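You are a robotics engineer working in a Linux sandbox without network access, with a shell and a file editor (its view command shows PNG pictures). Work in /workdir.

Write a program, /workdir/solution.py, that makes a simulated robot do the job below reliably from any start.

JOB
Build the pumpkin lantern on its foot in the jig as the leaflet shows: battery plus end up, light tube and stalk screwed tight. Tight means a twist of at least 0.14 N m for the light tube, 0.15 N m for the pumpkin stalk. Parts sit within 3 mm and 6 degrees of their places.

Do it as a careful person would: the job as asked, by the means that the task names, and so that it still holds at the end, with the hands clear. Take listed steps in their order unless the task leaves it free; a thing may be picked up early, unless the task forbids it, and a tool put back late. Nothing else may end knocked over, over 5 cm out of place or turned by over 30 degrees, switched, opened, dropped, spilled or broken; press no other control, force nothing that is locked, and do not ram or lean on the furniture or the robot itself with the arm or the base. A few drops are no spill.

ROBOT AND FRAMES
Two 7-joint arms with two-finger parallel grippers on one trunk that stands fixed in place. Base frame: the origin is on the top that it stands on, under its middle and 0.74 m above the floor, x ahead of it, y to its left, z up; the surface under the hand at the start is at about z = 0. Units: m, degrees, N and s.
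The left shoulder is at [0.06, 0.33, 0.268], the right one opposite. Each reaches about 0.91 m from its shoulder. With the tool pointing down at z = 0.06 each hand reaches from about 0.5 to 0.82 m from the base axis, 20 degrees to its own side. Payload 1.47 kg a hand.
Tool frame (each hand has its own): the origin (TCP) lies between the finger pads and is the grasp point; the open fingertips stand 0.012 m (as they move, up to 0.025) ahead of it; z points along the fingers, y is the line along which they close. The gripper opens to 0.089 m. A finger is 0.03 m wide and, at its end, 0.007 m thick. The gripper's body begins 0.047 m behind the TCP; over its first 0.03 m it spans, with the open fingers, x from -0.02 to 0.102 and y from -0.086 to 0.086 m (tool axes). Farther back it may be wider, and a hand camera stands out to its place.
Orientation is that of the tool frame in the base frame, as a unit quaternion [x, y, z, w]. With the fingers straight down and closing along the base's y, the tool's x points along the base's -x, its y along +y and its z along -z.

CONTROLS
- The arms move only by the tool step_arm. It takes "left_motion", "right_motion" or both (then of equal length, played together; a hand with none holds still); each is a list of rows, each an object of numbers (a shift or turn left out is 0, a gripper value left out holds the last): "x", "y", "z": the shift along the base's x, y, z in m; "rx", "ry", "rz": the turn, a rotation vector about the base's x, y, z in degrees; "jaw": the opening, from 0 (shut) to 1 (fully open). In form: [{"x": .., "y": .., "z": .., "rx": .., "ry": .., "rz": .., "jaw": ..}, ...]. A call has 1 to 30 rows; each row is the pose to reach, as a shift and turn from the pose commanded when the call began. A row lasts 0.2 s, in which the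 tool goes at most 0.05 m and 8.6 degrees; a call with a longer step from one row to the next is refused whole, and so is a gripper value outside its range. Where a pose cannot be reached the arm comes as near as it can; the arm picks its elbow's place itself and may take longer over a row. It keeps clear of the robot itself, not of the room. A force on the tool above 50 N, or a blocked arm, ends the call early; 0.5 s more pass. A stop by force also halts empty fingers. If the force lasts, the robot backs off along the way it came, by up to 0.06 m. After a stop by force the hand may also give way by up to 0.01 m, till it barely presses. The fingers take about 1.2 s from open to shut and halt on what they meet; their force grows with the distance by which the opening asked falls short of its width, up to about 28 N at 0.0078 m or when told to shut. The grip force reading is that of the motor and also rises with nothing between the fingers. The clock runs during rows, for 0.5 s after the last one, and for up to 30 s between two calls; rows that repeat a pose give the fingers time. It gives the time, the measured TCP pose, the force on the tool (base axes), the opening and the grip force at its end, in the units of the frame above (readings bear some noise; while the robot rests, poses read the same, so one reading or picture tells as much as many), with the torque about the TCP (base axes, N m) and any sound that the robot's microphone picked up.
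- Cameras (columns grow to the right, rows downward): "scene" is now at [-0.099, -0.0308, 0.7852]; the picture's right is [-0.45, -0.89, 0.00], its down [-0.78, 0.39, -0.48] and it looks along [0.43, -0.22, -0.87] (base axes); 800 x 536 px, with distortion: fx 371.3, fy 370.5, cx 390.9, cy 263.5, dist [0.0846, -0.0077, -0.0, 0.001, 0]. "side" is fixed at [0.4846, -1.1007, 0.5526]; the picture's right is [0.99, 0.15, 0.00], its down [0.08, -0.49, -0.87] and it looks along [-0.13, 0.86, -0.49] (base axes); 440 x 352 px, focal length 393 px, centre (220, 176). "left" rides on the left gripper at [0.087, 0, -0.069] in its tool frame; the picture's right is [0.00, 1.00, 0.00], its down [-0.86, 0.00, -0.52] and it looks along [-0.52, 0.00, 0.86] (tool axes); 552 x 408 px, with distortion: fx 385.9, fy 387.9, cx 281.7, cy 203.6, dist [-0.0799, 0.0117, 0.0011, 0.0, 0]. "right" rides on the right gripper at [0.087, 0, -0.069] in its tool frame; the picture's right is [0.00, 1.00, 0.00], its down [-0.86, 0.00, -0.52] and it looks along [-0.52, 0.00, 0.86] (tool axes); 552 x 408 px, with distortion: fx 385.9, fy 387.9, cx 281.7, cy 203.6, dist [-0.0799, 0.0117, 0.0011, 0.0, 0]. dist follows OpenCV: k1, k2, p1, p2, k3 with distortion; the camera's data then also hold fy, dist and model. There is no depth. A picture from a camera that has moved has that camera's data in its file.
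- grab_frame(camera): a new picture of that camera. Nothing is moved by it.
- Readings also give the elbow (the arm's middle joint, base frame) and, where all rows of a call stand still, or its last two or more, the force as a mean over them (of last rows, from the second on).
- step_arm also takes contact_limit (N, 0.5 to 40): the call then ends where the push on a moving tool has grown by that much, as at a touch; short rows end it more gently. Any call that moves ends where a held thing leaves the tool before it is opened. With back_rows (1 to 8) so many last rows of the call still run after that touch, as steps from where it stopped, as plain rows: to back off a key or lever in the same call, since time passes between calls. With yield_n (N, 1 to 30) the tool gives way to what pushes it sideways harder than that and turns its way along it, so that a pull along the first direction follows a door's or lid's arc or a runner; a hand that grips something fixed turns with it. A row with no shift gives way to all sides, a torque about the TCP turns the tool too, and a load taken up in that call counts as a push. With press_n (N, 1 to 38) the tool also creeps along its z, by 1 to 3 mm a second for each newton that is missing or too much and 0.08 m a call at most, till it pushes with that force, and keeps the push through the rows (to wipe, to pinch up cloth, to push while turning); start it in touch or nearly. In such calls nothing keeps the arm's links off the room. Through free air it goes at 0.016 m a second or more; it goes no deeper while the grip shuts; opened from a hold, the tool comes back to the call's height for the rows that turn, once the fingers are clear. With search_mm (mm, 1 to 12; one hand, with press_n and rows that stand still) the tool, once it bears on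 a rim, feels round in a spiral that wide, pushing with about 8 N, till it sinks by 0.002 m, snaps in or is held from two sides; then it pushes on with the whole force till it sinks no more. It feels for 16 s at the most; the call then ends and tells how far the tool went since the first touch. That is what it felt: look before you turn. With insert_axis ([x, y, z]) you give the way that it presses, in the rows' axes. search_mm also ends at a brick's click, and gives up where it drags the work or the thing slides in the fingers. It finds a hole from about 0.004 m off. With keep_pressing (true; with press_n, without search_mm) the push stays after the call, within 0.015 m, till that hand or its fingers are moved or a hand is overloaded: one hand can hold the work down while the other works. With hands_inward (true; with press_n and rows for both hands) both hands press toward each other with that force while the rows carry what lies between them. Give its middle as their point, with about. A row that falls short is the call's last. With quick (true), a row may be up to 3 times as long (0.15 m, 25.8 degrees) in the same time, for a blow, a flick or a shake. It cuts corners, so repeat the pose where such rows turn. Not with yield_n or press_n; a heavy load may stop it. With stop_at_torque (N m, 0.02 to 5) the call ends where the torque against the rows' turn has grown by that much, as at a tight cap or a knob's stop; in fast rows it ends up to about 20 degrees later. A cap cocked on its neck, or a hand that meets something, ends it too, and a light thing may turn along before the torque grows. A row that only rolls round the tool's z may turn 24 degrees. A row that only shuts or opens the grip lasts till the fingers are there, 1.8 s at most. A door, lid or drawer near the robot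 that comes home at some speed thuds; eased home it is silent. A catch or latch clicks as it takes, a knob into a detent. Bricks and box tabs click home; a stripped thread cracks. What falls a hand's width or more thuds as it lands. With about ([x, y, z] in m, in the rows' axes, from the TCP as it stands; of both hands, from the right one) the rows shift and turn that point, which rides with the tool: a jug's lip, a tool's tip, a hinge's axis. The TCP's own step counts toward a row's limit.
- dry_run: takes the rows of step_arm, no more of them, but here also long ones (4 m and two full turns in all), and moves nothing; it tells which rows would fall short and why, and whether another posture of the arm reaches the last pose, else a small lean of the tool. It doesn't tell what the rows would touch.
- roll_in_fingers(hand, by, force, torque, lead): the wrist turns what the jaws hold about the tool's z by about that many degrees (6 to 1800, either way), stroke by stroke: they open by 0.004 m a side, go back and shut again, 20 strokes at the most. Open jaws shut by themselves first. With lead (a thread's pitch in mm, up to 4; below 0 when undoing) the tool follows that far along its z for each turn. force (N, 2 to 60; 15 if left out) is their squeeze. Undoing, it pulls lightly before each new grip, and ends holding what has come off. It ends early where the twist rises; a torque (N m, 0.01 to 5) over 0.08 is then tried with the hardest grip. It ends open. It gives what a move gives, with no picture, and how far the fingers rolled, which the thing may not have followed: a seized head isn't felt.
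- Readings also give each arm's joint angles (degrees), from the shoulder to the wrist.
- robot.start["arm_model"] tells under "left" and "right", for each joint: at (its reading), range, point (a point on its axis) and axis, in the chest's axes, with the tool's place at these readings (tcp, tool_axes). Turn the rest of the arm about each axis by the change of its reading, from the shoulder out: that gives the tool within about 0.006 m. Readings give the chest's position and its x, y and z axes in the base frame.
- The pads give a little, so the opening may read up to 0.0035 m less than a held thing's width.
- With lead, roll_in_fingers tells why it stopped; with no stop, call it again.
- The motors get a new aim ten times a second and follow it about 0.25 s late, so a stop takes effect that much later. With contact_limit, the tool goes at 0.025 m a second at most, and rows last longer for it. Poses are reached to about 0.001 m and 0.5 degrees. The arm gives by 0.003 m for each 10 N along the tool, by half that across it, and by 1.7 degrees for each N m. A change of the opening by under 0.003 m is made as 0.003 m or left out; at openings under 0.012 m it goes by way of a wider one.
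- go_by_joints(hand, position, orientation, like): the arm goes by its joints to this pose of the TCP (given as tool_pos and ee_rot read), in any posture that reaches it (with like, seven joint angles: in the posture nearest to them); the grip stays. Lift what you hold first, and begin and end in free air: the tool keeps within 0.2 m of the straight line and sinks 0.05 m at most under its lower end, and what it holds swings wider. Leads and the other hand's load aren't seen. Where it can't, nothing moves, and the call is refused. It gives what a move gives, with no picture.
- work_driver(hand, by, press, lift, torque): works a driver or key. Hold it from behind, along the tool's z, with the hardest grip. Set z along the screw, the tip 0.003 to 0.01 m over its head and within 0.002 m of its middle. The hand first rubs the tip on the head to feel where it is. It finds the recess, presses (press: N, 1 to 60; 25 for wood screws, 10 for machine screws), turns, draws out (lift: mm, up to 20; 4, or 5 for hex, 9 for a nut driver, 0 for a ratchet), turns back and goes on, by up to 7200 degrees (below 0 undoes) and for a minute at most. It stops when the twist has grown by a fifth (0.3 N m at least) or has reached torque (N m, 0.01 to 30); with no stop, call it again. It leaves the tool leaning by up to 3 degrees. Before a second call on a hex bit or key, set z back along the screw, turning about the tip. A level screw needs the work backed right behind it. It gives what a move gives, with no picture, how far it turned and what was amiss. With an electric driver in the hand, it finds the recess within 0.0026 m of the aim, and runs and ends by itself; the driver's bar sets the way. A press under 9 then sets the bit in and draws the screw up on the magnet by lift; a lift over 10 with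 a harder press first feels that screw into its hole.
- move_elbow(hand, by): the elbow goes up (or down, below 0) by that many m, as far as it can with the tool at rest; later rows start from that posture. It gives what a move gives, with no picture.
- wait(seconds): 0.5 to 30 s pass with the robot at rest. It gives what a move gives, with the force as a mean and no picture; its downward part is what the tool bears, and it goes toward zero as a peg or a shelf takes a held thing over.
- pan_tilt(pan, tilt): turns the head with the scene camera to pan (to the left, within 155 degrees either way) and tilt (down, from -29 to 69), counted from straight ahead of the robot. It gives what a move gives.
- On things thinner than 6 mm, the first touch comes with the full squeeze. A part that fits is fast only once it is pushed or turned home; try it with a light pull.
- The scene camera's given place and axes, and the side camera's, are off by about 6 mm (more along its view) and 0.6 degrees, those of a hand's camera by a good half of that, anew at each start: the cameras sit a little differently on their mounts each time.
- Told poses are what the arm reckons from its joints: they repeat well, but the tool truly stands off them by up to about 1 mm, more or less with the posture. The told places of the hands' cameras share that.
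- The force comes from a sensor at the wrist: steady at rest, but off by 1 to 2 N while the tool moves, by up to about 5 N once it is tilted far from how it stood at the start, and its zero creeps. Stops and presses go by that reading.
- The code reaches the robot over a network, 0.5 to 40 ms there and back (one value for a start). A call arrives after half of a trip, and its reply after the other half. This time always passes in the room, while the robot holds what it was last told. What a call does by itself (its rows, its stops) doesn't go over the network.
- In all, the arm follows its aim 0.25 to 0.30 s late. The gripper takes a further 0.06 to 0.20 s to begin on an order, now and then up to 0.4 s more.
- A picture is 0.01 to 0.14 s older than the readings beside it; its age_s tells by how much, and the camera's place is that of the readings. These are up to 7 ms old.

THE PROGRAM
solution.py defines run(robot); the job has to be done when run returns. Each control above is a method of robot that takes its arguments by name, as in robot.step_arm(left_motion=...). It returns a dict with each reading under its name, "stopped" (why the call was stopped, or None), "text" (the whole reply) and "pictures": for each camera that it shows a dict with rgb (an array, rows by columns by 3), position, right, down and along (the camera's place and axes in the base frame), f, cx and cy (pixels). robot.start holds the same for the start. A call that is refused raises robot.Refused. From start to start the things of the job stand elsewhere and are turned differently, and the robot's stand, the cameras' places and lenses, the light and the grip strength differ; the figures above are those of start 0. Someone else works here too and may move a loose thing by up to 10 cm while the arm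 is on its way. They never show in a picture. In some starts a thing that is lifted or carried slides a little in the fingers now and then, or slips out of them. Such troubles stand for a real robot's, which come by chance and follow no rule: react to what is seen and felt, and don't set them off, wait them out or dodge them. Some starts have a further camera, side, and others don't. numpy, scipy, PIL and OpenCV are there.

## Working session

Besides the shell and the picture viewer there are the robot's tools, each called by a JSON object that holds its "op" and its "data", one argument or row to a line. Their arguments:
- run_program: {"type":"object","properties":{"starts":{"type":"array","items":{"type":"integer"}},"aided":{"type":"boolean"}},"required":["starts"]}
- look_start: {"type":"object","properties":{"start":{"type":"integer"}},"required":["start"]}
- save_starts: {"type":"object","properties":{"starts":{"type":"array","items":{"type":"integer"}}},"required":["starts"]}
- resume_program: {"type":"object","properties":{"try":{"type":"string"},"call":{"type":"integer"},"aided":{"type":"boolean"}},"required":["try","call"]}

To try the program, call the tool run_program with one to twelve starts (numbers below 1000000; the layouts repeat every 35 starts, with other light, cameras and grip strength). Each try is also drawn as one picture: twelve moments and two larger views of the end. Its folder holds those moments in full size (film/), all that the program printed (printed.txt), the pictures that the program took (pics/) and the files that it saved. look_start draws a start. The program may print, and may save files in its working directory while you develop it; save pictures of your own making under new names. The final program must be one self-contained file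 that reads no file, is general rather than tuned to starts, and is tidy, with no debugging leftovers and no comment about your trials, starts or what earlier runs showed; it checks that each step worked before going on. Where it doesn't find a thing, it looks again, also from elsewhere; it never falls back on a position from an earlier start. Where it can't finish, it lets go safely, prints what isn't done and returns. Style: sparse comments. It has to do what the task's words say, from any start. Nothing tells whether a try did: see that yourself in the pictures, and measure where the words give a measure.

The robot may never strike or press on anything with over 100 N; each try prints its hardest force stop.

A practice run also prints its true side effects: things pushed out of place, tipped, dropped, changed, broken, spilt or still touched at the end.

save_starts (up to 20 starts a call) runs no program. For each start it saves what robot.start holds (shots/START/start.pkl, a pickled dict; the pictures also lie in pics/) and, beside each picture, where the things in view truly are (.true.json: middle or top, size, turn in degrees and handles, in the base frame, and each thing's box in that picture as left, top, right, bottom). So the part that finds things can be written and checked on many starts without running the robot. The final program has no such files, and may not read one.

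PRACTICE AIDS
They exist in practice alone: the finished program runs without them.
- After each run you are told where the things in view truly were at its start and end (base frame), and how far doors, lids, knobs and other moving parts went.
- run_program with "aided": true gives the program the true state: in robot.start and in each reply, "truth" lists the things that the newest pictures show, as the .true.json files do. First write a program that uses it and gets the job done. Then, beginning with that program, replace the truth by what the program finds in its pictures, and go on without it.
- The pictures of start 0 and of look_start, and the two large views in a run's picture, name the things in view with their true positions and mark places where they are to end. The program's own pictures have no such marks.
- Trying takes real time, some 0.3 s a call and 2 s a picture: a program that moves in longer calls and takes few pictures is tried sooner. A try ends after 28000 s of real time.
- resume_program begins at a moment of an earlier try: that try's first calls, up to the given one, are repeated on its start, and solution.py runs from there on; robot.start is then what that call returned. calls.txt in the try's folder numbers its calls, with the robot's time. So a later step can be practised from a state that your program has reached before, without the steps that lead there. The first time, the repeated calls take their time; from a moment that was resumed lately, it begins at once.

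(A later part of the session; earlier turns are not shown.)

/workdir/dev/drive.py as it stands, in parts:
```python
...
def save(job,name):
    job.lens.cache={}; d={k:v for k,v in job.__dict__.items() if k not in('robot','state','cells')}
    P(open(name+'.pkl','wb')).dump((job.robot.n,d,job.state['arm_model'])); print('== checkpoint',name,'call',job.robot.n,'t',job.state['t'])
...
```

```bash
cd /workdir/dev; cat h_hands.py
```

```text
from g_scene import *
#<<<


# ---------------------------------------------------------------- grasps

class Grasp:
    """A tool pose in a part's frame. With a final grasp the part can be assembled."""

    def __init__(self, tips, z, x, width, cost=0.0, final=False):
        R = axes(np.asarray(z, float), np.asarray(x, float))
        self.pose = frame(np.asarray(tips) / 1000 - finger_reach(width / 1000) * R[:, 2], R)
        self.width, self.cost, self.final = width / 1000, cost, final


def round_grasps(width, ways):
    """Grasps all round a part's z axis: (tilt off the axis, x and z of the fingertips' middle, cost, final)."""
    out = []
    for tilt, x, z, cost, final in ways:
        for yaw in range(0, 360, 20):
            R = turn(EZ, yaw)
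            lean = R @ turn(EY, -tilt)
            out.append(Grasp(R @ [x, 0, z], -lean[:, 2], lean[:, 0], width, cost, final))
    return out


def leaning(tilts, reach, z, final):
    """Ways of gripping with the lower corner of the fingers at this height, so far past the axis."""
    return [(t, np.sign(t) * (15 * np.cos(np.radians(t)) - reach), z + 15 * np.sin(np.radians(abs(t))), 1.0, final)
            for t in tilts]


def lying(tilts, reach, z, cost=6.0):
    """Ways of gripping a part on its side, with no corner of the fingers farther than this past the axis."""
    return [(t, np.sign(t) * (reach - 15 * abs(np.cos(np.radians(t)))), z, cost, False) for t in tilts]


def end_grasps(length, reach):
    """Grasps of a round part by its two ends, with a corner of the fingers."""
    return [Grasp(reach * heading(a) + (15 - reach) * heading(a + corner) + length / 2 * EZ, heading(a), heading(a + side), length, 7.0)
            for a in range(0, 360, 20) for corner in (90, -90) for side in (90, -90)]


def lobe_grasps():
    out = []
    for end in (1, -1):
        out.append(Grasp([6, 0, 44.6 * end], -end * EZ, -EX, 12, final=True))
        for face, tilt in ((1, 0), (1, 20), (1, 40), (1, -12), (-1, 0), (-1, 20)):
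            z = turn(EY, end * face * tilt) @ (face * EX)
            inward = np.cross(z, EY) * -end * face
            corner = np.array([face * (9 if face > 0 else 2.5), 0, (45 + max(-tilt, 0) / 8) * end])
            if tilt > 0:
                corner += [0, 0, -end * 1.0]
            for camera in (1, -1):
                out.append(Grasp(corner - 15 * inward, z, camera * inward, 12, 0.3 - 0.3 * camera + abs(tilt) / 100))
        for side in (1, -1):
            for tilt in (0, 25, -25):
                z = turn(EX, tilt) @ (side * EY)
                out.append(Grasp(24 * EX + 7 * z, z, end * EZ, 19.5, 1.5 + abs(tilt) / 6))
            out += [Grasp([0, 3 * side, 60 * end], side * EY, camera * EZ, 8, 3.0) for camera in (1, -1)]
        out.append(Grasp([33, 0, 0], EX, end * EZ, 60, 4.0))
    return out


GRASPS = {
    BATTERY: (round_grasps(14, [(0, 0, 34, 0, True), (90, 5, 10, 0, False), (-90, -5, 10, 0.5, False), (180, 0, 16, 0, False)]
                           + leaning((20, 40, 55, -20, -35), 6, 30, True) + lying((55, 72, 108, 125, -60, -120), 5.3, 20)
                           + lying((90, -90), 4.5, 44) + lying((90, -90), 4.5, 4))
              + end_grasps(50.5, 4.2)),
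    TUBE: (round_grasps(32, [(0, 0, 72, 0, True), (90, 9, 42, 0, False), (-90, -9, 42, 0.3, False), (90, 9, 25, 1, False),
                             (-90, -9, 25, 1, False), (120, 4, 38, 1, False), (-120, -4, 38, 1, False), (60, 4, 30, 1, False),
                             (-60, -4, 30, 1, False), (90, 9, 80, 3, False), (-90, -9, 80, 3, False)]
                        + leaning((35, 55, -35), 8, 65, False) + lying((90, -90), 4.5, 45) + lying((45, 135), 14, 55)
                        + lying((105, 120, 135, 150, -105, -120), 11, 14, 8.0))
           + round_grasps(7.8, [(90, 4, 119, 9, False), (-90, -4, 119, 9, False)])),
    LOBE: lobe_grasps(),
    CROWN: (round_grasps(26, [(0, 0, 15.7, 0, True)] + leaning((20, 40, -20, -35), 5, 15.7, True))
            + [Grasp(40.4 * heading(a) + 7.5 * EZ, EZ, heading(a + side), 7.5) for a in range(0, 360, 20) for side in (90, -90)]),
    LEAF: (round_grasps(22, [(0, 0, 3, 0, True)] + leaning((20, 40, -20, -35), 4, 2.8, True))
           + [Grasp(corner + 15 * np.sign(t) * turn(EY, 8 + t) @ EX, turn(EY, 8 + t) @ EZ, side * EX, 32, abs(t) / 10)
              for t, corner in ((0, [35.5, 0, 3.1]), (20, [25, 0, 4.6]), (35, [26, 0, 4.5]), (-20, [31, 0, 3.8]), (-35, [30, 0, 3.9]))
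              for side in (1, -1)]),
    STALK: (round_grasps(23, [(0, 0, 13, 0, True)] + leaning((20, -20), 11, 10, False) + lying((45, -40, 65, 90), 9.5, 19, 1.0)
                         + [(135, 5, 14, 6, False), (-135, -5, 14, 6, False)] + lying((115, -65, -90, -115), 9, 18))
            + end_grasps(32, 7))}


UPWARD = [EZ] + [EZ + 0.5 * heading(a) for a in range(0, 360, 60)]


def backed(T, distance):
    return shifted(T, -distance * T[:3, 2])


def partners(thing):
    """The final grasps that a second hand can take of this held part, the roomiest first."""
    first = inv(thing.pose)
    points = np.vstack([apply(backed(first, d), hand_points(thing.grasp.width + 0.012, 0.008)) for d in (0, 0.02)])
    found = []
    for other in GRASPS[thing.kind]:
        if other.final and not other.cost:
            boxes = hand_boxes(other.width + 0.014)
            room = min(box_distance(apply(inv(backed(other.pose, d)), points), boxes).min() for d in (0, 0.03))
            aside = abs(other.pose[:3, 1] @ first[:3, 1])
            if room > 0.004:
                found.append((min(room, 0.008) + 0.01 * aside, other))
    return [other for _, other in sorted(found, key=lambda f: -f[0])[:2]]


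def restings(thing):
    """The poses in which a held part can be set down, the best first. From a small lean it falls upright."""
    kind, found = thing.kind, []
    spins = [flat(0, 0, a) for a in range(0, 360, 360 if kind.symmetry == 360 else 5)] + [frame(R=turn(EX, 180))] * (kind is LOBE)
    tipping = np.degrees(np.arctan2(kind.shape.vertices[0, 0], kind.centre[2]))
    tips = box_corners(hand_boxes(thing.grasp.width + 0.012)[:2]).reshape(-1, 3)
    for rest in kind.rests:
        upright, inverted = rest[2, 2] > 0.99, rest[2, 2] < -0.99 and kind is not CROWN
        rest = min((rest @ S for S in spins), key=lambda T: (T @ inv(thing.pose))[2, 2])
        along = (rest @ inv(thing.pose))[:3, 2]
        lean = max(angle(along, -EZ) - 63, 0)
        rest = frame(R=turn(np.cross(along, -EZ), lean)) @ rest
        rest = shifted(rest, -apply(rest, kind.shape.vertices)[:, 2].min() * EZ)
        cost = 0 if upright and lean < 0.72 * tipping else angle(along, -EZ) + 1
        found.append((cost + 80 * inverted, rest))
        # Where the fingertips reach lower than the part, it is let go just over the top.
        low = apply(rest @ inv(thing.pose), tips)[:, 2].min()
        if -0.007 < low < 0.0005:
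            found.append((cost + 80 * inverted + 60, shifted(rest, (0.001 - low) * EZ)))
    return [rest for _, rest in sorted(found, key=lambda f: f[0])]


def serves(thing):
    """Whether the part is held so that it can be assembled."""
    slid = thing.pose @ thing.grasp.pose
    return thing.grasp.final and np.linalg.norm(slid[:3, 3]) < 0.009 and angle(slid[:3, 2], EZ) < 12 and thing.misses < 3


# ---------------------------------------------------------------- handling

class Hands(Scene):
    """Picks parts up, hands them over and puts them down."""

    tried = ()

    def way_out(self, hand, T, q, near, wide, ways):
        """A straight way from T to free air: its end and the joints there, or None."""
        steps = np.arange(0, 0.241, 0.01)
        for way in ways:
            tools = np.array([shifted(T, d * unit(way)) for d in steps])
            free = np.flatnonzero((wide.hand_slack(tools) >= 0.002) & (steps > 0.015))
            if not len(free):
                continue
            tools = tools[:free[0] + 1]
            room = near.hand_slack(tools)
            if room.min() < min(room[0], 0) - 0.002:
                continue
            joints, good = self.arms[hand].solve(tools, np.tile(q, (len(tools), 1)))
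            if good.all() and np.abs(np.diff(joints, axis=0)).max() < 0.15 and wide.slack(joints[-1])[0] >= -0.005:
                return tools[-1], joints[-1]
        return None

    def withdraw(self, hand, skip=(), back=True):
        """Takes the hand straight out into free air, along its own axis or upward."""
        T, q = self.tool(hand), self.joints(hand)
        wide = self.space(hand)
        if wide.slack(q)[0] >= 0:
            return
        near = self.space(hand, load=None, skip=skip, margin=0.002, floor=0.001)
        ways = [-T[:3, 2], EZ - T[:3, 2], EZ][::1 if back else -1]
        first = shifted(T, 0.035 * ways[0])
        out = self.way_out(hand, T, q, near, wide, ways)
        later = out or self.way_out(hand, first, q, near, wide, UPWARD)
        for goal in [out[0]] if out else [first, later[0] if later else shifted(first, 0.03 * EZ)]:
            reply = self.line(hand, goal, 0.015)
            if reply["stopped"]:
                raise Trouble(f"the {hand} hand stopped on its way out: {reply['stopped']}")

    def plan_pick(self, thing, hands):
        """The cheapest (hand, grasp, its tool pose, opening, pose in free air, joints there) from which the work can go on."""
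        kind, pose, options = thing.kind, thing.pose, []
        if kind.symmetry < 360:
            pose = pose @ flat(0, 0, bearing(pose[2, :3]))
        grasps = [g for g in GRASPS[kind] if (pose @ g.pose)[2, 2] < -0.45]
        idle = {hand: self.asides(OTHER[hand], thing.centre())[0] for hand in hands}
        for hand in hands:
            for spare, extra in ((0.014, 0), (0.007, 2)):
                for width in {g.width for g in grasps}:
                    group = [g for g in grasps if g.width == width]
                    tools = np.array([pose @ g.pose for g in group])
                    costs = np.array([extra + g.cost * (2 if thing.grasp else 1) + 1.5 * (not g.final) + (angle(T[:3, 2], -EZ) / 35) ** 2
                                      + 3 * sum(h == hand and gap(T, U)[0] < 0.02 and gap(T, U)[1] < 30 for h, U in self.tried)
                                      for g, T in zip(group, tools)])
                    near = self.space(hand, width + spare, None, (thing,), idle[hand], margin=thing.berth, floor=0.0005)
                    costs += 60 * np.maximum(0.01 - near.near_hand(tools, near.points, np.zeros(len(near.points))), 0)
                    options += [(cost, hand, group[i], width + spare, q, near) for cost, i, q in self.ranked(hand, tools, near, costs)]
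                if sum(o[1] == hand for o in options) > 30:
                    break
        options.sort(key=lambda o: o[0] + 3 * np.linalg.norm(thing.centre() - self.arms[o[1]].shoulder))
        wide = {(hand, opening): self.space(hand, opening, None, other=idle[hand]) for hand, opening in {(o[1], o[3]) for o in options}}
        for _, hand, grasp, opening, q, near in options[:40]:
            T = pose @ grasp.pose
            if near.hand_slack([backed(T, d) for d in (0.012, 0.024, 0.035)]).min() >= -0.001:
                out = self.way_out(hand, backed(T, 0.035), q, near, wide[hand, opening], [-T[:3, 2]] + UPWARD)
                if out:
                    return (hand, grasp, T, opening, *out)
        return None

    def close_in(self, hand, goal, limit=8):
        """The last stretch to a grasp, ending at a touch."""
        reply = self.line(hand, goal, 0.005, contact_limit=limit)
        if reply["stopped"] and gap(self.tool(hand), goal)[0] > 0.0025:
            raise Trouble(f"the {hand} hand met something: {reply['stopped']}")

    def grip(self, hand, grasp):
        got, width = self.jaw(hand, 0), grasp.width
        log("grip", hand, got, self.state[hand + "_gripper_force"])  # DBG
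        if not width - 0.0055 < got < width + (0.003 if grasp.final else 0.005):
            self.jaw(hand, max(got, width) + 0.01)
            raise Trouble(f"the {hand} hand closed to {got * 1000:.0f} mm, not {width * 1000:.0f} mm")

    def hold(self, hand, thing, pose, grasp, goal):
        """Notes that this hand, sent to the goal, has gripped the part at this pose; the pads centre it."""
        to_tool = inv(self.tool(hand))
        thing.pose, thing.grasp = shifted(to_tool @ pose, -(to_tool @ goal)[1, 3] * EY), grasp
        thing.misses, thing.berth, self.tried, self.held[hand] = 0, 0.003, [], thing

    def draw_out(self, hand):
        """Draws a held part that reaches into the leaflet's open side clear of it."""
        thing, tool = self.held[hand], inv(self.leaflet) @ self.tool(hand)
        x, y, _ = apply(tool @ thing.pose, thing.kind.points).T
        side = np.sign(tool[0, 3])
        depth = np.max(0.225 - side * x, initial=0, where=abs(y) < 0.095)
        if abs(tool[0, 3]) > 0.2 and depth > 0.005:
            log("draw out", depth)  # DBG
            self.line(hand, shifted(self.tool(hand), 0.004 * EZ + side * depth * self.leaflet[:3, 0]), 0.005, contact_limit=6)

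    def pick(self, thing, plan):
        """Looks at a loose part, picks it up and gives the hand."""
        kind = thing.kind
        hand = plan[0] if plan else self.by_shoulder(thing.centre())[thing.misses // 2 % 2]
        thing.misses += 1
        pics = [self.inspect(hand, thing.centre(), bearing(-plan[2][:3, 0]) if plan else 100 * thing.misses)]
        for _ in range(3):
            if thing not in self.things:
                self.lost = (kind, thing.centre()) if len(pics) > 1 else None
                raise Trouble(f"the {kind.name} is not where it was")
            plan = self.plan_pick(thing, [hand])
            if plan is None and len(pics) == 1:
                pics.append(self.inspect(hand, thing.centre(), bearing(pics[0].pose[:3, 2])))
                self.observe(pics[::-1])
                continue
            if plan is None or self.cover(thing) and thing.misses < 3:
                break
            _, grasp, planned, opening, above, q = plan
            self.tried = [*self.tried, (hand, planned)]
            self.make_room(hand, thing.centre())
            self.jaw(hand, opening)
            if not self.travel(hand, above, q):
                continue
            if self.line(hand, backed(planned, 0.035))["stopped"]:
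                raise Trouble(f"the {hand} hand met something over the {kind.name}")
            pics = [self.picture(hand), pics[0]]
            self.observe(pics)
            LOG.append(("pick", self.state["t"], kind, [bare(p) for p in pics], thing.pose, None, None, None))  # DBG
            if thing in self.things:
                goal = self.nearest_grasp(thing, grasp, planned)
                distance, degrees = gap(goal, planned)
                near = self.space(hand, opening, None, (thing,), margin=0.001, floor=0)
                log("pick", kind.name, hand, f"q{thing.quality:.2f} d{distance * 1000:.1f} a{degrees:.1f} tilt{angle(goal[:3, 2], -EZ):.0f} w{grasp.width}", grasp.final, thing.centre(), near.hand_slack([goal, backed(goal, 0.015)]) * 1000, self.versus(thing))  # DBG
< truncated lines 270-331 >
...(seen))  # DBG
        return seen

    def side_view(self, hand):
        """The other hand's picture of what this hand holds, if it can get one."""
        thing = self.held[hand]
        centre = apply(self.tool(hand), thing.centre())
        across, leaflet = bearing(self.tool(hand)[:3, 1]), bearing(self.leaflet[:3, 3] - centre)
        aside = 70 * (thing.kind is LEAF)
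        pic = self.view(OTHER[hand], centre, [
            (d, across + a, s, abs(abs(wrap(a, 180)) - aside) / 25 + abs(s - 65) / 20 + 8 * d + 2 * (abs(wrap(across + a - leaflet)) < 45)
             + self.rng.uniform(0, 2 * thing.misses))
            for d in (0.24, 0.3, 0.37) for a in range(0, 360, 20) for s in (45, 60, 75)])
        self.step_aside(OTHER[hand], centre)
        return [pic] if pic else []

    def examine(self, hand):
        """Measures how the part lies in the hand, in doubt with both cameras."""
        thing, seen = self.held[hand], None
        if thing.kind is not TUBE:
            seen = self.measure([self.picture(hand)], hand)
            slide, swing = gap(self.tool(hand) @ thing.pose, seen.pose)
            seen = seen if slide < 0.008 and swing < 8 and seen.quality > 0.5 else None
        if seen is None or seen.quality < 0.65 or thing.misses:
            pics = self.side_view(hand)
            both = self.measure([self.picture(hand)] + pics, hand)
            seen = both if both.quality > 0.4 else seen
        if seen is None:
            raise Trouble(f"the {thing.kind.name} is not seen in the {hand} hand")
        thing.pose = inv(self.tool(hand)) @ seen.pose

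    def plan_handover(self, giver):
        """The giver's pose and joints, the taker's grasp, and its pose and joints in free air."""
        taker, thing = OTHER[giver], self.held[giver]
        across = np.sign(self.arms[taker].shoulder[1]) * 90
        foot = self.foot[giver][:3, 3]
        spots = np.array([(x, y, z) for x in (0.2, 0.28, 0.36, 0.44) for y in np.arange(-0.24, 0.25, 0.08) for z in (0.14, 0.2)])
        spot_costs = 6 * spots[:, 2] + 25 * np.maximum(0.22 - np.linalg.norm((spots - foot)[:, :2], axis=1), 0) + 2 * abs(spots[:, 1])
        gives, takes, costs, grasps = [], [], [], []
        for grasp in partners(thing):
            second = thing.pose @ grasp.pose
            lateral = unit(EZ - second[:3, 2])
            down = -EX if second[2, 2] < -0.9 else EZ
            local = frame(apply(thing.pose, thing.kind.centre), axes(lateral, down))
            for azimuth, lean, pitch in np.stack(np.meshgrid([-40, -20, 0, 20, 40], [0, 30, 55], [-25, 0, 25]), -1).reshape(-1, 3):
                R = turn(EZ, azimuth) @ turn(EY, -lean) @ turn(EX, pitch) @ axes(heading(across), -EZ)
                for spot, cost in zip(spots, spot_costs):
                    gives.append(frame(spot, R) @ inv(local))
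                    takes.append(backed(gives[-1] @ second, 0.09))
                    costs.append(cost + (abs(azimuth) + lean + abs(pitch)) / 80)
                    grasps.append(grasp)
        if not gives:
            return None
        order = np.argsort(costs + self.rng.uniform(0, 2, len(costs)))
        mine = self.space(giver, other=self.folded(taker))
        theirs = self.space(taker, 0.05, None, ("held",), self.folded(giver))
        gives, takes, costs = np.array(gives), np.array(takes), np.array(costs)
        for chunk in np.split(order, range(150, len(order), 150)):
            chunk = chunk[(mine.hand_slack(gives[chunk]) >= 0) & (theirs.hand_slack(takes[chunk]) >= 0)]
            best = [{i: (cost, q) for cost, i, q in self.ranked(hand, tools[chunk], space)[::-1]} if len(chunk) else {}
                    for hand, tools, space in ((giver, gives, mine), (taker, takes, theirs))]
            for i in sorted(set(best[0]) & set(best[1]), key=lambda i: costs[chunk[i]] + best[0][i][0] + best[1][i][0])[:6]:
                k, grasp = chunk[i], grasps[chunk[i]]
                tools = np.array([backed(takes[k], -d) for d in np.linspace(0, 0.09, 4)])
                q, good = self.arms[taker].solve(tools, np.tile(best[1][i][1], (4, 1)))
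                near = self.space(taker, grasp.width + 0.014, None, ("held",), (best[0][i][1], gives[k], self.width(giver)), margin=0.002)
                if good.all() and np.abs(q[0] - q[-1]).max() < 0.6 and near.slack(q).min() >= 0:
                    return gives[k], best[0][i][1], grasp, takes[k], q[0]
        return None

    def hand_over(self, giver):
        """Passes the part to the other hand, which takes it with a final grasp; False if there is no way."""
        taker, thing = OTHER[giver], self.held[giver]
        plan = self.plan_handover(giver)
        if plan is None:
            return False
        if not self.travel(giver, *plan[:2]):
            self.make_room(giver, plan[0][:3, 3])
            if not self.travel(giver, *plan[:2]):
                return False
        grasp, wait, q = plan[2:]
        self.jaw(taker, grasp.width + 0.014)
        if not self.travel(taker, wait, q, self.space(taker, margin=0.012)):
            return False
        for _ in range(2):
            seen = self.measure([self.picture(taker), self.picture(giver)], giver)
            if seen.quality < 0.4:
                raise Trouble(f"the {thing.kind.name} is not seen in the {giver} hand")
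            slid = gap(self.tool(giver) @ thing.pose, seen.pose)
            if slid[0] > 0.012 or slid[1] > 10:
                thing.pose = inv(self.tool(giver)) @ seen.pose
                raise Trouble(f"the {thing.kind.name} has slid in the {giver} hand")
            goal = self.nearest_grasp(seen, grasp, wait)
            if self.line(taker, backed(goal, 0.025))["stopped"]:
                raise Trouble("the hands met")
            if seen.quality > 0.7:
                break
        self.close_in(taker, goal, 5)
        self.grip(taker, grasp)
        log("forces", self.force(giver), self.force(taker))  # DBG
        self.jaw(giver, thing.grasp.width + 0.012)
        self.held[giver] = None
        self.hold(taker, thing, seen.pose, grasp, goal)
        self.line(giver, backed(self.tool(giver), 0.06))
        return True

    def awkwardness(self, spots, room):
        """How hard it would be to grip a part at these spots, which leave so much room round it."""
        reach = self.reach(spots)
        return (40 * np.maximum(0.07 - room, 0) + 30 * np.maximum(0.33 - reach, 0) + 10 * np.maximum(reach - 0.5, 0)
                + 20 * np.maximum(0.22 - spots[:, 0], 0) + self.rng.uniform(0, 0.3, len(spots)))

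    def free_spots(self, hand):
        """Spots for the part in this hand, the best first, and their costs."""
        spots = apply(self.leaflet, [(x, y, 0) for x in np.arange(-0.42, 0.43, 0.03) for y in np.arange(-0.54, -0.13, 0.03)])
        room = self.space(hand).tree.query(spots + 0.02 * EZ)[0] - self.held[hand].kind.radius
        foot, shoulder, tool = (np.linalg.norm((spots - p)[:, :2], axis=1)
                                for p in (self.foot[hand][:3, 3], self.arms[hand].shoulder, self.tool(hand)[:3, 3]))
        costs = self.awkwardness(spots, room) + 20 * np.maximum(0.2 - foot, 0) + 10 * np.maximum(shoulder - 0.55, 0) + 2 * tool
        best = []
        for i in np.argsort(costs):
            if room[i] > 0.015 and len(best) < 14 and all(np.linalg.norm(spots[i] - spots[k]) > 0.05 for k in best):
                best.append(i)
        return spots[best], costs[best]

    def put_down(self, hand):
        """Sets the part down on a free spot, in the best way of resting that this grasp allows."""
        thing = self.held[hand]
        spots, costs = self.free_spots(hand)
        self.make_room(hand, spots[0])
        near = self.space(hand, self.width(hand) + 0.012, None, margin=0.01, floor=0.0005)
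        for rest in restings(thing):
            poses = [flat(*spot[:2], yaw) @ rest for spot in spots for yaw in range(0, 360, 45)]
            for _, i, q in self.ranked(hand, np.array(poses) @ inv(thing.pose), near, np.repeat(costs, 8))[:8]:
                out = self.way_out(hand, poses[i] @ inv(thing.pose), q, near, self.space(hand), [EZ])
                if out and self.travel(hand, *out):
                    self.attempt(self.examine, hand)
                    if not self.held[hand]:
                        return True
                    goal = poses[i] @ inv(thing.pose)
                    self.line(hand, shifted(goal, (out[0][2, 3] - goal[2, 3]) * EZ))
                    self.line(hand, shifted(goal, -0.006 * EZ), 0.005, contact_limit=2.5)
                    self.let_go(hand)
                    self.withdraw(hand, (thing,))
                    return True
        return False

    def pushes(self, group, near):
        """Tool poses with the shut fingertips just behind these parts, the shift that pushes the first clear, and a cost for each."""
        thing = group[0]
        points, centre = np.vstack([apply(t.pose, t.kind.points) for t in group]), thing.centre()
        least = min(near.tree.query(points)[0].min(), 0.004) - 0.0025
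        tips = box_corners(near.boxes[:2]).reshape(-1, 3)
        leans = [(0, 0)] + [(lean, azimuth) for lean in (25, 45) for azimuth in range(0, 360, 45)]
        for way in map(heading, range(0, 360, 20)):
            clear = [near.tree.query(points + s * way)[0].min() >= least for s in np.arange(0.01, 0.071, 0.01)]
            length = 0.01 * (clear + [False]).index(False)
            if length > 0.025:
                spot = (centre + length * way)[None]
                cost = self.awkwardness(spot, near.tree.query(spot)[0] - thing.kind.radius)[0]
                cost += 4 * sum(angle(way, before) < 35 for before in thing.pushed)
                for lean, azimuth in leans:
                    for side in (1, -1):
                        R = turn(heading(azimuth), lean) @ axes(-EZ, side * np.cross(EZ, way))
                        low = tips @ R[2]
                        middle = R @ (finger_reach(0) * EZ + tips[low < low.min() + 0.004].mean(0) * [1, 1, 0])
                        T = frame([*(centre - middle)[:2], 0.002 - low.min()], R)
                        tools = np.array([shifted(T, -d * way) for d in np.arange(0, 0.1, 0.005)])
                        free = np.flatnonzero(near.near_hand(tools, points, np.zeros(len(points))) < 0.006)
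                        if len(free) and free[-1] < len(tools) - 1:
                            yield tools[free[-1] + 1], (length + 0.007) * way, cost + lean / 60

    def nudge(self, thing):
        """Pushes a part that cannot be gripped toward open room, every other time with those that touch it."""
        options, group = [], [thing] + self.neighbours(thing, 0.012) * (thing.misses % 2)
        for hand in HANDS:
            idle = self.asides(OTHER[hand], thing.centre())[0]
            near = self.space(hand, 0, None, group, idle, margin=0.003, floor=0.001)
            pushes = list(self.pushes(group, near))
            spaces = near, self.space(hand, 0, None, other=idle, margin=0.002, floor=0.001), self.space(hand, 0, None, other=idle)
            if pushes:
                options += [(cost, hand, *pushes[i][:2], q, spaces)
                            for cost, i, q in self.ranked(hand, [p[0] for p in pushes], near, [p[2] for p in pushes])]
        for _, hand, T, shift, q, (near, close, wide) in sorted(options, key=lambda o: o[0])[:60]:
            joints, good = self.arms[hand].solve(np.array([shifted(T, s * shift) for s in np.linspace(0, 1, 6)]), np.tile(q, (6, 1)))
            out = good.all() and near.slack(joints).min() >= 0 and self.way_out(hand, T, q, close, wide, [-T[:3, 2]] + UPWARD)
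            if out:
                self.make_room(hand, thing.centre())
                self.jaw(hand, 0)
                if self.travel(hand, *out):
                    log("nudge", hand, thing.centre(), shift, angle(T[:3, 2], -EZ))  # DBG
                    thing.pushed, thing.berth = thing.pushed + [shift], 0.003
                    self.line(hand, blend(T, out[0], 0.03 / max(gap(T, out[0])[0], 0.03)))
                    self.close_in(hand, T, 4)
                    self.line(hand, shifted(T, shift), 0.0025, contact_limit=4)
                    for part in group:
                        part.pose = shifted(part.pose, self.tool(hand)[:3, 3] - T[:3, 3] - 0.007 * unit(shift))
                    self.line(hand, shifted(self.tool(hand), -0.008 * unit(shift)))
                    self.withdraw(hand, group)
                    return

    def let_go(self, hand, spare=0.012):
        thing, self.held[hand] = self.held[hand], None
        thing.pose = self.tool(hand) @ thing.pose
        self.things.append(thing)
        self.jaw(hand, thing.grasp.width + spare)
        return thing

    def neighbours(self, thing, within=0.04):
        """The loose parts round this one, the nearest first."""
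        tree = cKDTree(apply(thing.pose, thing.kind.points))
        rooms = {t: tree.query(apply(t.pose, t.kind.points))[0].min() for t in self.things if t is not thing and not t.placed}
        return [t for t in sorted(rooms, key=rooms.get) if rooms[t] < within]

    def cover(self, thing):
        """A loose part that lies on this one, or None."""
        mine = apply(thing.pose, thing.kind.points)
        for other in self.neighbours(thing):
            theirs = apply(other.pose, other.kind.points)
            distance, i = cKDTree(mine[:, :2]).query(theirs[:, :2])
            over = distance < 0.002
            if over.sum() > 12 and (theirs[over, 2] - mine[i[over], 2]).mean() > 0.005:
                return other
        return None

    def choose(self, kind):
        """The part to pick up next and a plan for it: one of this kind, or else one that is in its way."""
        foot = self.foot["left"][:3, 3]
        wanted = sorted(self.loose(kind), key=lambda t: np.linalg.norm(t.centre() - foot) + 0.3 * t.misses - 0.5 * t.quality)
        free = [t for t in wanted if not self.cover(t)]
        for thing in free + [u for t in wanted if t.misses for u in self.neighbours(t) if not self.cover(u)] + wanted:
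            plan = self.plan_pick(thing, HANDS)
            if plan:
                return thing, plan
        return min(wanted, key=lambda t: t.misses), None

    def fetch(self, kind):
        """Gets a part of this kind into a hand with a final grasp, and gives that hand."""
        for _ in range(5):
            hand = next((h for h in HANDS if self.held[h]), None)
            if hand is None:
                self.find(kind)
                hand = self.pick(*self.choose(kind))
            if self.held[hand].kind is kind:
                if serves(self.held[hand]):
                    return hand
                if self.hand_over(hand):
                    return OTHER[hand]
            if not self.put_down(hand):
                break
        raise Trouble(f"the {kind.name} could not be taken in a way that serves")
```

```bash
cd /workdir; cp dev/final_v1.txt solution.py; ls runs/066_start3029 runs/066_start3029/pics | head -80; grep -n "" runs/066_start3029/calls.txt | sed -n 1,90p | cut -c1-160
```

```text
runs/066_start3029:
calls.txt
film
film.png
log.txt
moves.txt
pics
printed.txt
snap_0445.pkl
snap_0572.pkl
snap_0683.pkl
snap_0786.pkl
solution.py
step_0289.pkl

runs/066_start3029/pics:
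160_right.json
160_right.png
161_left.json
161_left.png
162_right.json
162_right.png
165_scene.json
165_scene.png
167_left.json
167_left.png
169_right.json
169_right.png
172_right.json
172_right.png
175_right.json
175_right.png
179_right.json
179_right.png
182_right.json
182_right.png
185_right.json
185_right.png
190_left.json
190_left.png
193_left.json
193_left.png
196_left.json
196_left.png
199_left.json
199_left.png
203_left.json
203_left.png
206_left.json
206_left.png
209_left.json
209_left.png
212_left.json
212_left.png
217_right.json
217_right.png
220_right.json
220_right.png
225_right.json
225_right.png
229_right.json
229_right.png
232_left.json
232_left.png
235_left.json
235_left.png
239_left.json
239_left.png
243_right.json
243_right.png
246_right.json
246_right.png
250_right.json
250_right.png
253_right.json
253_right.png
256_right.json
256_right.png
259_right.json
259_right.png
1:1 0.1 s grab_frame
2:2 1.2 s wait
3:3 1.2 s grab_frame
4:4 2.3 s wait
5:5 2.3 s grab_frame
6:6 6.2 s go_by_joints
7:7 7.2 s wait
8:8 7.2 s grab_frame
9:9 8.9 s go_by_joints
10:10 9.9 s wait
11:11 9.9 s grab_frame
12:12 15.3 s go_by_joints
13:13 16.4 s wait
14:14 16.4 s grab_frame
15:15 18.9 s go_by_joints
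16:16 20.0 s wait
17:17 20.0 s grab_frame
18:18 22.5 s go_by_joints
19:19 23.5 s wait
20:20 23.6 s grab_frame
21:21 27.3 s go_by_joints
22:22 28.9 s go_by_joints
23:23 29.9 s wait
24:24 29.9 s grab_frame
25:25 31.6 s go_by_joints
26:26 32.7 s wait
27:27 32.7 s grab_frame
28:28 38.1 s go_by_joints
29:29 39.2 s wait
30:30 39.2 s grab_frame
31:31 41.7 s go_by_joints
32:32 42.7 s wait
33:33 42.7 s grab_frame
34:34 45.3 s go_by_joints
35:35 46.3 s wait
36:36 46.3 s grab_frame
37:37 49.8 s go_by_joints
38:38 50.8 s wait
39:39 50.8 s grab_frame
40:40 53.4 s go_by_joints
41:41 54.5 s wait
42:42 54.5 s grab_frame
43:43 57.7 s go_by_joints
44:44 58.7 s wait
45:45 58.7 s grab_frame
46:46 61.1 s go_by_joints
47:47 63.4 s go_by_joints
48:48 64.4 s wait
49:49 64.4 s grab_frame
50:50 69.5 s go_by_joints
51:51 72.3 s go_by_joints
52:52 73.3 s wait
53:53 73.3 s grab_frame
54:54 76.0 s go_by_joints
55:55 77.1 s wait
56:56 77.1 s grab_frame
57:57 79.8 s go_by_joints
58:58 80.8 s wait
59:59 80.8 s grab_frame
60:60 83.4 s go_by_joints
61:61 84.4 s wait
62:62 84.4 s grab_frame
63:63 87.4 s go_by_joints
64:64 89.8 s go_by_joints
65:65 90.8 s wait
66:66 90.8 s grab_frame
67:67 93.4 s go_by_joints
68:68 95.5 s go_by_joints
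69:69 96.5 s wait
70:70 96.5 s grab_frame
71:71 102.2 s go_by_joints
72:72 103.2 s wait
73:73 103.3 s grab_frame
74:74 108.0 s go_by_joints
75:75 109.0 s wait
76:76 109.0 s grab_frame
77:77 113.4 s go_by_joints
78:78 114.4 s wait
79:79 114.5 s grab_frame
80:80 118.8 s go_by_joints
81:81 119.8 s wait
82:82 119.8 s grab_frame
83:83 122.9 s go_by_joints
84:84 126.2 s go_by_joints
85:85 127.3 s wait
86:86 127.3 s grab_frame
87:87 131.3 s go_by_joints
88:88 134.9 s go_by_joints
89:89 137.4 s go_by_joints
90:90 138.4 s wait
```

```bash
cd /workdir; python3 -c "
from PIL import Image
import glob
fs=['runs/066_start3029/pics/%s.png'%n for n in ['217_right','220_right','225_right','229_right']]
ims=[Image.open(f).convert('RGB') for f in fs]
W=Image.new('RGB',(1104,816))
for i,im in enumerate(ims): W.paste(im,((i%2)*552,(i//2)*408))
W.save('/tmp/a.png')
"; sed -n 212,232p runs/066_start3029/calls.txt; grep -n "" runs/066_start3029/moves.txt | tail -80 | cut -c1-220 | head -50
```

```text
212 311.6 s wait
213 311.7 s grab_frame
214 314.9 s go_by_joints
215 316.0 s wait
216 316.0 s grab_frame
217 319.2 s go_by_joints
218 320.2 s wait
219 320.2 s grab_frame
220 322.8 s go_by_joints
221 323.8 s wait
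222 323.9 s grab_frame
223 327.6 s go_by_joints
224 328.6 s wait
225 328.6 s grab_frame
226 335.3 s go_by_joints
227 337.6 s go_by_joints
228 338.6 s wait
229 338.6 s grab_frame
230 341.9 s go_by_joints
231 342.9 s wait
232 342.9 s grab_frame
58:449.0 go_by_joints right [10, -50, 0, 145, 0, 85, 95] [-52, 14, -2, 105, 4, 60, -88] [-53, 14, 0, 105, 4, 61, -87]
59:452.6 go_by_joints right [10, -50, 0, 145, 0, 85, 95] [-56, 12, 2, 108, 1, 63, -148] [-54, 12, 0, 108, 2, 63, -148]
60:456.0 go_by_joints right [10, -50, 0, 145, 0, 85, 95] [-56, 12, 2, 108, 1, 63, -148] [-54, 12, 0, 108, 2, 63, -148]
61:459.8 go_by_joints right [10, -50, 0, 145, 0, 85, 95] [-49, -22, -1, 128, 0, 74, -147] [-50, -22, 0, 128, 0, 74, -148]
62:461.7 go_by_joints left [44, -28, -1, 130, -9, 73, 56] [-49, -22, -1, 128, 0, 74, -147] [43, -28, -1, 131, -8, 72, 55]
63:465.5 go_by_joints left [83, -40, 4, 138, -4, 75, 50] [-49, -22, -1, 128, 0, 74, -147] [86, -39, 2, 138, -6, 76, 52]
64:470.1 go_by_joints left [34, 23, 2, 76, 25, 73, -75] [-49, -22, -1, 128, 0, 74, -147] [35, 23, 0, 76, 26, 73, -75]
65:474.4 go_by_joints left [10, -50, 0, 145, 0, 85, -75] [-49, -22, -1, 128, 0, 74, -147] [10, -50, 0, 145, 0, 85, -75]
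66:477.1 go_by_joints right [10, -50, 0, 145, 0, 85, -75] [-11, -26, 0, 127, 8, 83, -115] [-12, -26, 0, 127, 9, 83, -115]
67:480.9 go_by_joints right [10, -50, 0, 145, 0, 85, -75] [49, -44, 0, 136, 15, 109, -143] [48, -44, 1, 136, 16, 109, -144]
68:484.2 go_by_joints right [10, -50, 0, 145, 0, 85, -75] [-5, 18, 0, 78, 8, 88, -117] [-5, 18, 0, 79, 8, 87, -117]
69:488.3 go_by_joints right [10, -50, 0, 145, 0, 85, -75] [-21, -44, 0, 140, 7, 78, -53] [-23, -44, 1, 140, 8, 78, -53]
70:492.1 go_by_joints right [10, -50, 0, 145, 0, 85, -75] [26, -24, 1, 137, 3, 65, -62] [26, -24, 1, 137, 3, 65, -62]
71:496.6 go_by_joints right [10, -50, 0, 145, 0, 85, -75] [28, -27, -2, 139, 2, 70, -122] [27, -27, -1, 139, 3, 70, -122]
72:501.1 go_by_joints right [10, -50, 0, 145, 0, 85, -75] [28, -27, -2, 139, 2, 70, -122] [27, -27, -1, 139, 3, 70, -122]
73:508.4 go_by_joints right [10, -50, 0, 145, 0, 85, -75] [-62, -13, 1, 138, -1, 53, 24] [-61, -13, 0, 138, -2, 53, 25]
74:512.3 go_by_joints right [10, -50, 0, 145, 0, 85, -75] [-55, -14, -2, 138, 1, 53, -35] [-57, -13, 0, 138, 2, 53, -35]
75:517.1 go_by_joints right [10, -50, 0, 145, 0, 85, -75] [-55, -13, -3, 138, 1, 53, -35] [-57, -13, 0, 138, 2, 53, -36]
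76:530.6 go_by_joints right [10, -50, 0, 145, 0, 85, -75] [-118, -43, -2, 154, 7, 80, 34] [-121, -42, 1, 154, 8, 80, 32]
77:533.9 go_by_joints right [10, -50, 0, 145, 0, 85, -75] [-84, -33, -1, 155, 1, 72, 8] [-86, -33, 1, 155, 3, 72, 8]
78:539.4 go_by_joints right [10, -50, 0, 145, 0, 85, -75] [-84, -33, -2, 155, 2, 72, 8] [-85, -33, -1, 155, 2, 72, 8]
79:544.1 go_by_joints right [10, -50, 0, 145, 0, 85, -75] [-58, 33, 0, 77, 4, 71, -106] [-58, 33, 0, 77, 3, 71, -106]
80:547.3 go_by_joints right [10, -50, 0, 145, 0, 85, -75] [-91, 38, 46, 80, -26, 76, -150] [-90, 38, 45, 80, -25, 76, -151]
81:551.1 go_by_joints right [10, -50, 0, 145, 0, 85, -75] [-91, 38, 46, 80, -26, 76, -150] [-90, 38, 45, 80, -25, 76, -151]
82:555.6 go_by_joints right [10, -50, 0, 145, 0, 85, -75] [-47, -22, -2, 128, -1, 74, -150] [-50, -22, 0, 128, 0, 74, -150]
83:558.1 go_by_joints left [43, 4, 6, 107, -1, 77, 1] [-47, -22, -2, 128, -1, 74, -150] [49, 4, 0, 108, 0, 77, 0]
84:562.7 go_by_joints left [34, -5, 1, 120, 10, 64, 95] [-47, -22, -2, 128, -1, 74, -150] [35, -5, 0, 120, 10, 64, 95]
85:570.5 go_by_joints right [34, -5, 1, 120, 10, 64, 95] [-93, -34, 2, 155, 5, 73, 12] [-91, -34, 1, 155, 4, 73, 14]
86:574.3 go_by_joints right [34, -5, 1, 120, 10, 64, 95] [-68, -38, -1, 135, -1, 83, 13] [-70, -38, 0, 135, 0, 83, 12]
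87:576.0 go_by_joints left [44, -29, -1, 131, -8, 72, 55] [-68, -38, -1, 135, -1, 83, 13] [43, -28, -1, 131, -8, 72, 55]
88:580.1 go_by_joints left [83, -40, 4, 138, -5, 75, 50] [-68, -38, -1, 135, -1, 83, 13] [86, -39, 2, 138, -6, 76, 52]
89:584.5 go_by_joints left [34, 23, 2, 76, 24, 72, -75] [-68, -38, -1, 135, -1, 83, 13] [35, 23, 0, 76, 26, 73, -75]
90:588.7 go_by_joints left [10, -50, 0, 145, 0, 85, -75] [-68, -38, -1, 135, -1, 83, 13] [10, -50, 0, 145, 0, 85, -74]
91:591.5 go_by_joints right [10, -50, 0, 145, 0, 85, -75] [-24, -18, 0, 122, -8, 71, 56] [-25, -18, 0, 122, -8, 71, 56]
92:595.4 go_by_joints right [10, -50, 0, 145, 0, 85, -75] [1, 12, 0, 92, -26, 70, 77] [1, 12, 0, 91, -26, 70, 77]
93:599.7 go_by_joints right [10, -50, 0, 145, 0, 85, -75] [50, -43, 4, 136, -14, 107, 140] [55, -43, 1, 136, -15, 108, 142]
94:603.0 go_by_joints right [10, -50, 0, 145, 0, 85, -75] [1, -21, 3, 119, -11, 89, 98] [2, -21, 2, 119, -11, 89, 98]
95:605.4 go_by_joints right [10, -50, 0, 145, 0, 85, -75] [-40, 2, -7, 102, -8, 71, 57] [-47, 2, 0, 102, -8, 71, 57]
96:609.9 go_by_joints right [10, -50, 0, 145, 0, 85, -75] [20, -23, 1, 137, -2, 64, 41] [21, -23, 1, 137, -2, 64, 41]
97:614.1 go_by_joints right [10, -50, 0, 145, 0, 85, -75] [25, -22, 0, 136, 1, 63, -18] [25, -22, -1, 136, 1, 63, -17]
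98:621.1 go_by_joints right [10, -50, 0, 145, 0, 85, -75] [25, -22, 0, 136, 1, 63, -18] [25, -22, -1, 136, 1, 63, -17]
99:630.9 go_by_joints right [10, -50, 0, 145, 0, 85, -75] [-63, -15, -2, 139, 3, 54, -62] [-65, -15, 0, 139, 3, 54, -62]
100:634.5 go_by_joints right [10, -50, 0, 145, 0, 85, -75] [-58, -25, -3, 138, 2, 68, -117] [-61, -24, -1, 137, 3, 68, -118]
101:638.7 go_by_joints right [10, -50, 0, 145, 0, 85, -75] [-62, -19, -3, 142, 2, 59, -122] [-65, -19, 0, 142, 3, 59, -123]
102:642.9 go_by_joints right [10, -50, 0, 145, 0, 85, -75] [-57, -23, -1, 146, 1, 54, -33] [-59, -23, 1, 146, 2, 54, -34]
103:646.2 go_by_joints right [10, -50, 0, 145, 0, 85, -75] [-61, -23, 0, 146, -2, 54, 25] [-62, -23, 1, 146, -1, 54, 24]
104:650.5 go_by_joints right [10, -50, 0, 145, 0, 85, -75] [-61, -23, 0, 146, -2, 54, 24] [-61, -23, -1, 146, -2, 54, 24]
105:656.1 go_by_joints right [10, -50, 0, 145, 0, 85, -75] [-67, -35, -3, 155, 0, 57, -29] [-69, -35, -1, 155, 1, 57, -30]
106:659.3 go_by_joints right [10, -50, 0, 145, 0, 85, -75] [-74, -35, 0, 154, -2, 57, 28] [-75, -35, 1, 155, -1, 57, 27]
107:663.7 go_by_joints right [10, -50, 0, 145, 0, 85, -75] [-74, -35, 0, 154, -2, 57, 27] [-73, -35, 0, 155, -2, 57, 27]
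```

View /tmp/a.png

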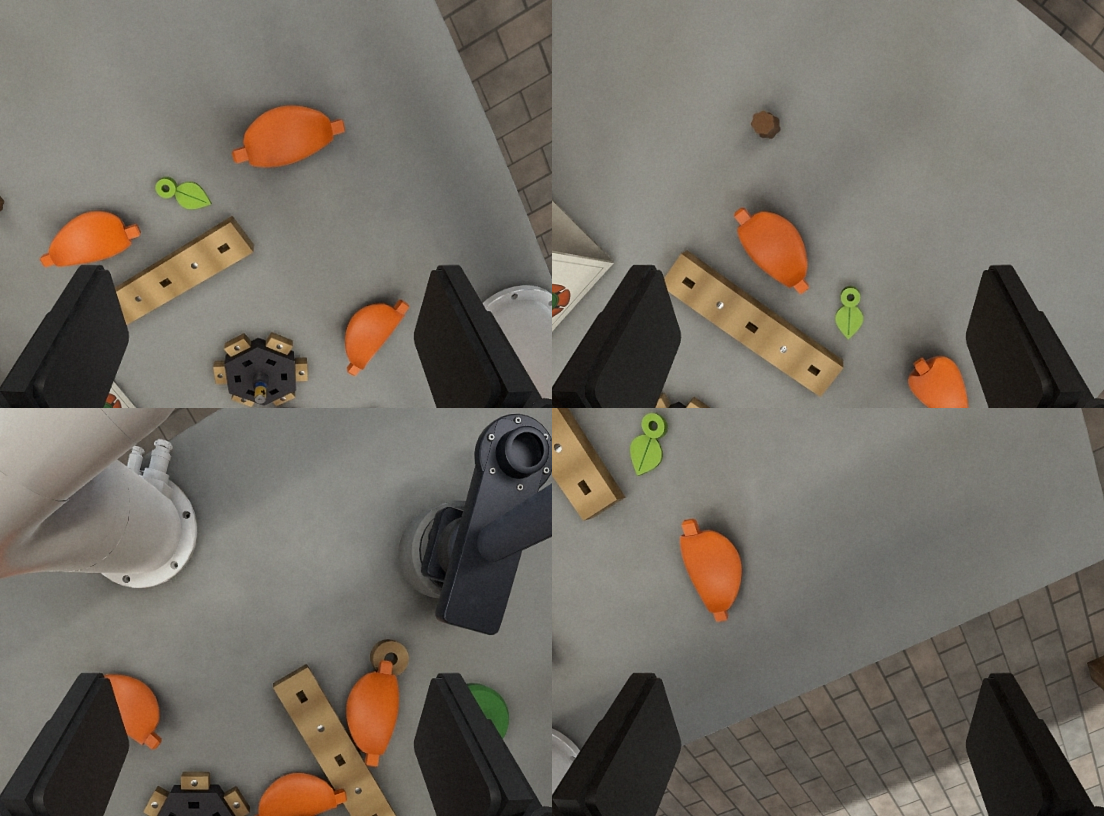

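```bash
cd /workdir; cat runs/065_start3029/printed.txt | cut -c1-250; ls runs/065_start3029; cat /tmp/r.py; sed -n 100,175p runs/065_start3029/calls.txt | paste - - - 
```

```text
add: the battery is not where it was
add: the light tube slipped out of the right hand
add: no way was found to grip the light tube
add: no way was found to grip the light tube
add: no way was found to grip the light tube
add: no way was found to grip the light tube
add: no way was found to grip the light tube
add: no way was found to grip the light tube
add: no way was found to grip the light tube
add: no way was found to grip the light tube
add: no way was found to grip the light tube
add: no way was found to grip the light tube
add: no way was found to grip the light tube
add: no way was found to grip the light tube
add: no way was found to grip the light tube
add: no way was found to grip the light tube
add: no way was found to grip the light tube
add: no way was found to grip the light tube
add: no way was found to grip the light tube
add: no way was found to grip the light tube
add: no way was found to grip the light tube
Not done: the light tube is not on; the lobe is not on; the crown is not on; the leaf is not on; the stalk is not on; the leaf is not set straight
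calls.txt
film
film.png
pics
printed.txt
solution.py
def run(robot):
    job = resumed(robot, '057_start719/step_0136.pkl')
    job.mount = {h: np.eye(4) for h in HANDS}; job.tones = {}; job.foot = {}; job.votes *= 0
    keep = [t for t in job.things if t.placed]; job.things = keep
    job.camera = {h: inv(job.tool(h)) @ Picture(job.state["pictures"][h]).told for h in HANDS}
    for h in HANDS: job.jaw(h, OPEN)
    job.prepare()
    job.snapshot(None, None, True)
    for k in range(4):
        if job.attempt(job.add, TUBE): break
        job.failures += 1; job.attempt(job.recover)
100 149.9 s step_arm	101 152.0 s go_by_joints	102 153.0 s wait
103 153.1 s grab_frame	104 153.9 s step_arm	105 156.4 s step_arm
106 157.7 s step_arm	107 158.8 s wait	108 169.3 s step_arm
109 170.3 s step_arm	110 171.3 s wait	111 172.5 s step_arm
112 173.9 s step_arm	113 176.7 s go_by_joints	114 177.7 s wait
115 177.8 s grab_frame	116 181.6 s go_by_joints	117 182.6 s wait
118 182.6 s grab_frame	119 185.6 s step_arm	120 187.4 s go_by_joints
121 188.6 s step_arm	122 189.6 s wait	123 189.6 s grab_frame
124 192.2 s step_arm	125 193.8 s step_arm	126 195.1 s step_arm
127 197.1 s step_arm	128 202.2 s go_by_joints	129 203.7 s go_by_joints
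130 205.3 s step_arm	131 209.5 s go_by_joints	132 210.5 s wait
133 210.5 s grab_frame	134 213.4 s go_by_joints	135 214.5 s wait
136 214.5 s grab_frame	137 221.1 s go_by_joints	138 222.1 s wait
139 222.1 s grab_frame	140 224.7 s go_by_joints	141 225.8 s wait
142 225.8 s grab_frame	143 230.9 s go_by_joints	144 231.9 s wait
145 231.9 s grab_frame	146 233.9 s go_by_joints	147 234.9 s wait
148 234.9 s grab_frame	149 256.4 s go_by_joints	150 260.1 s go_by_joints
151 261.1 s wait	152 261.1 s grab_frame	153 262.7 s go_by_joints
154 263.8 s wait	155 263.8 s grab_frame	156 288.1 s go_by_joints
157 289.1 s wait	158 289.1 s grab_frame	159 291.6 s go_by_joints
160 292.7 s wait	161 292.7 s grab_frame	162 319.0 s go_by_joints
163 321.2 s go_by_joints	164 322.2 s wait	165 322.2 s grab_frame
166 324.2 s go_by_joints	167 325.2 s wait	168 325.2 s grab_frame
169 352.2 s go_by_joints	170 353.2 s wait	171 353.2 s grab_frame
172 356.6 s go_by_joints	173 357.7 s wait	174 357.7 s grab_frame
175 385.6 s go_by_joints		
```

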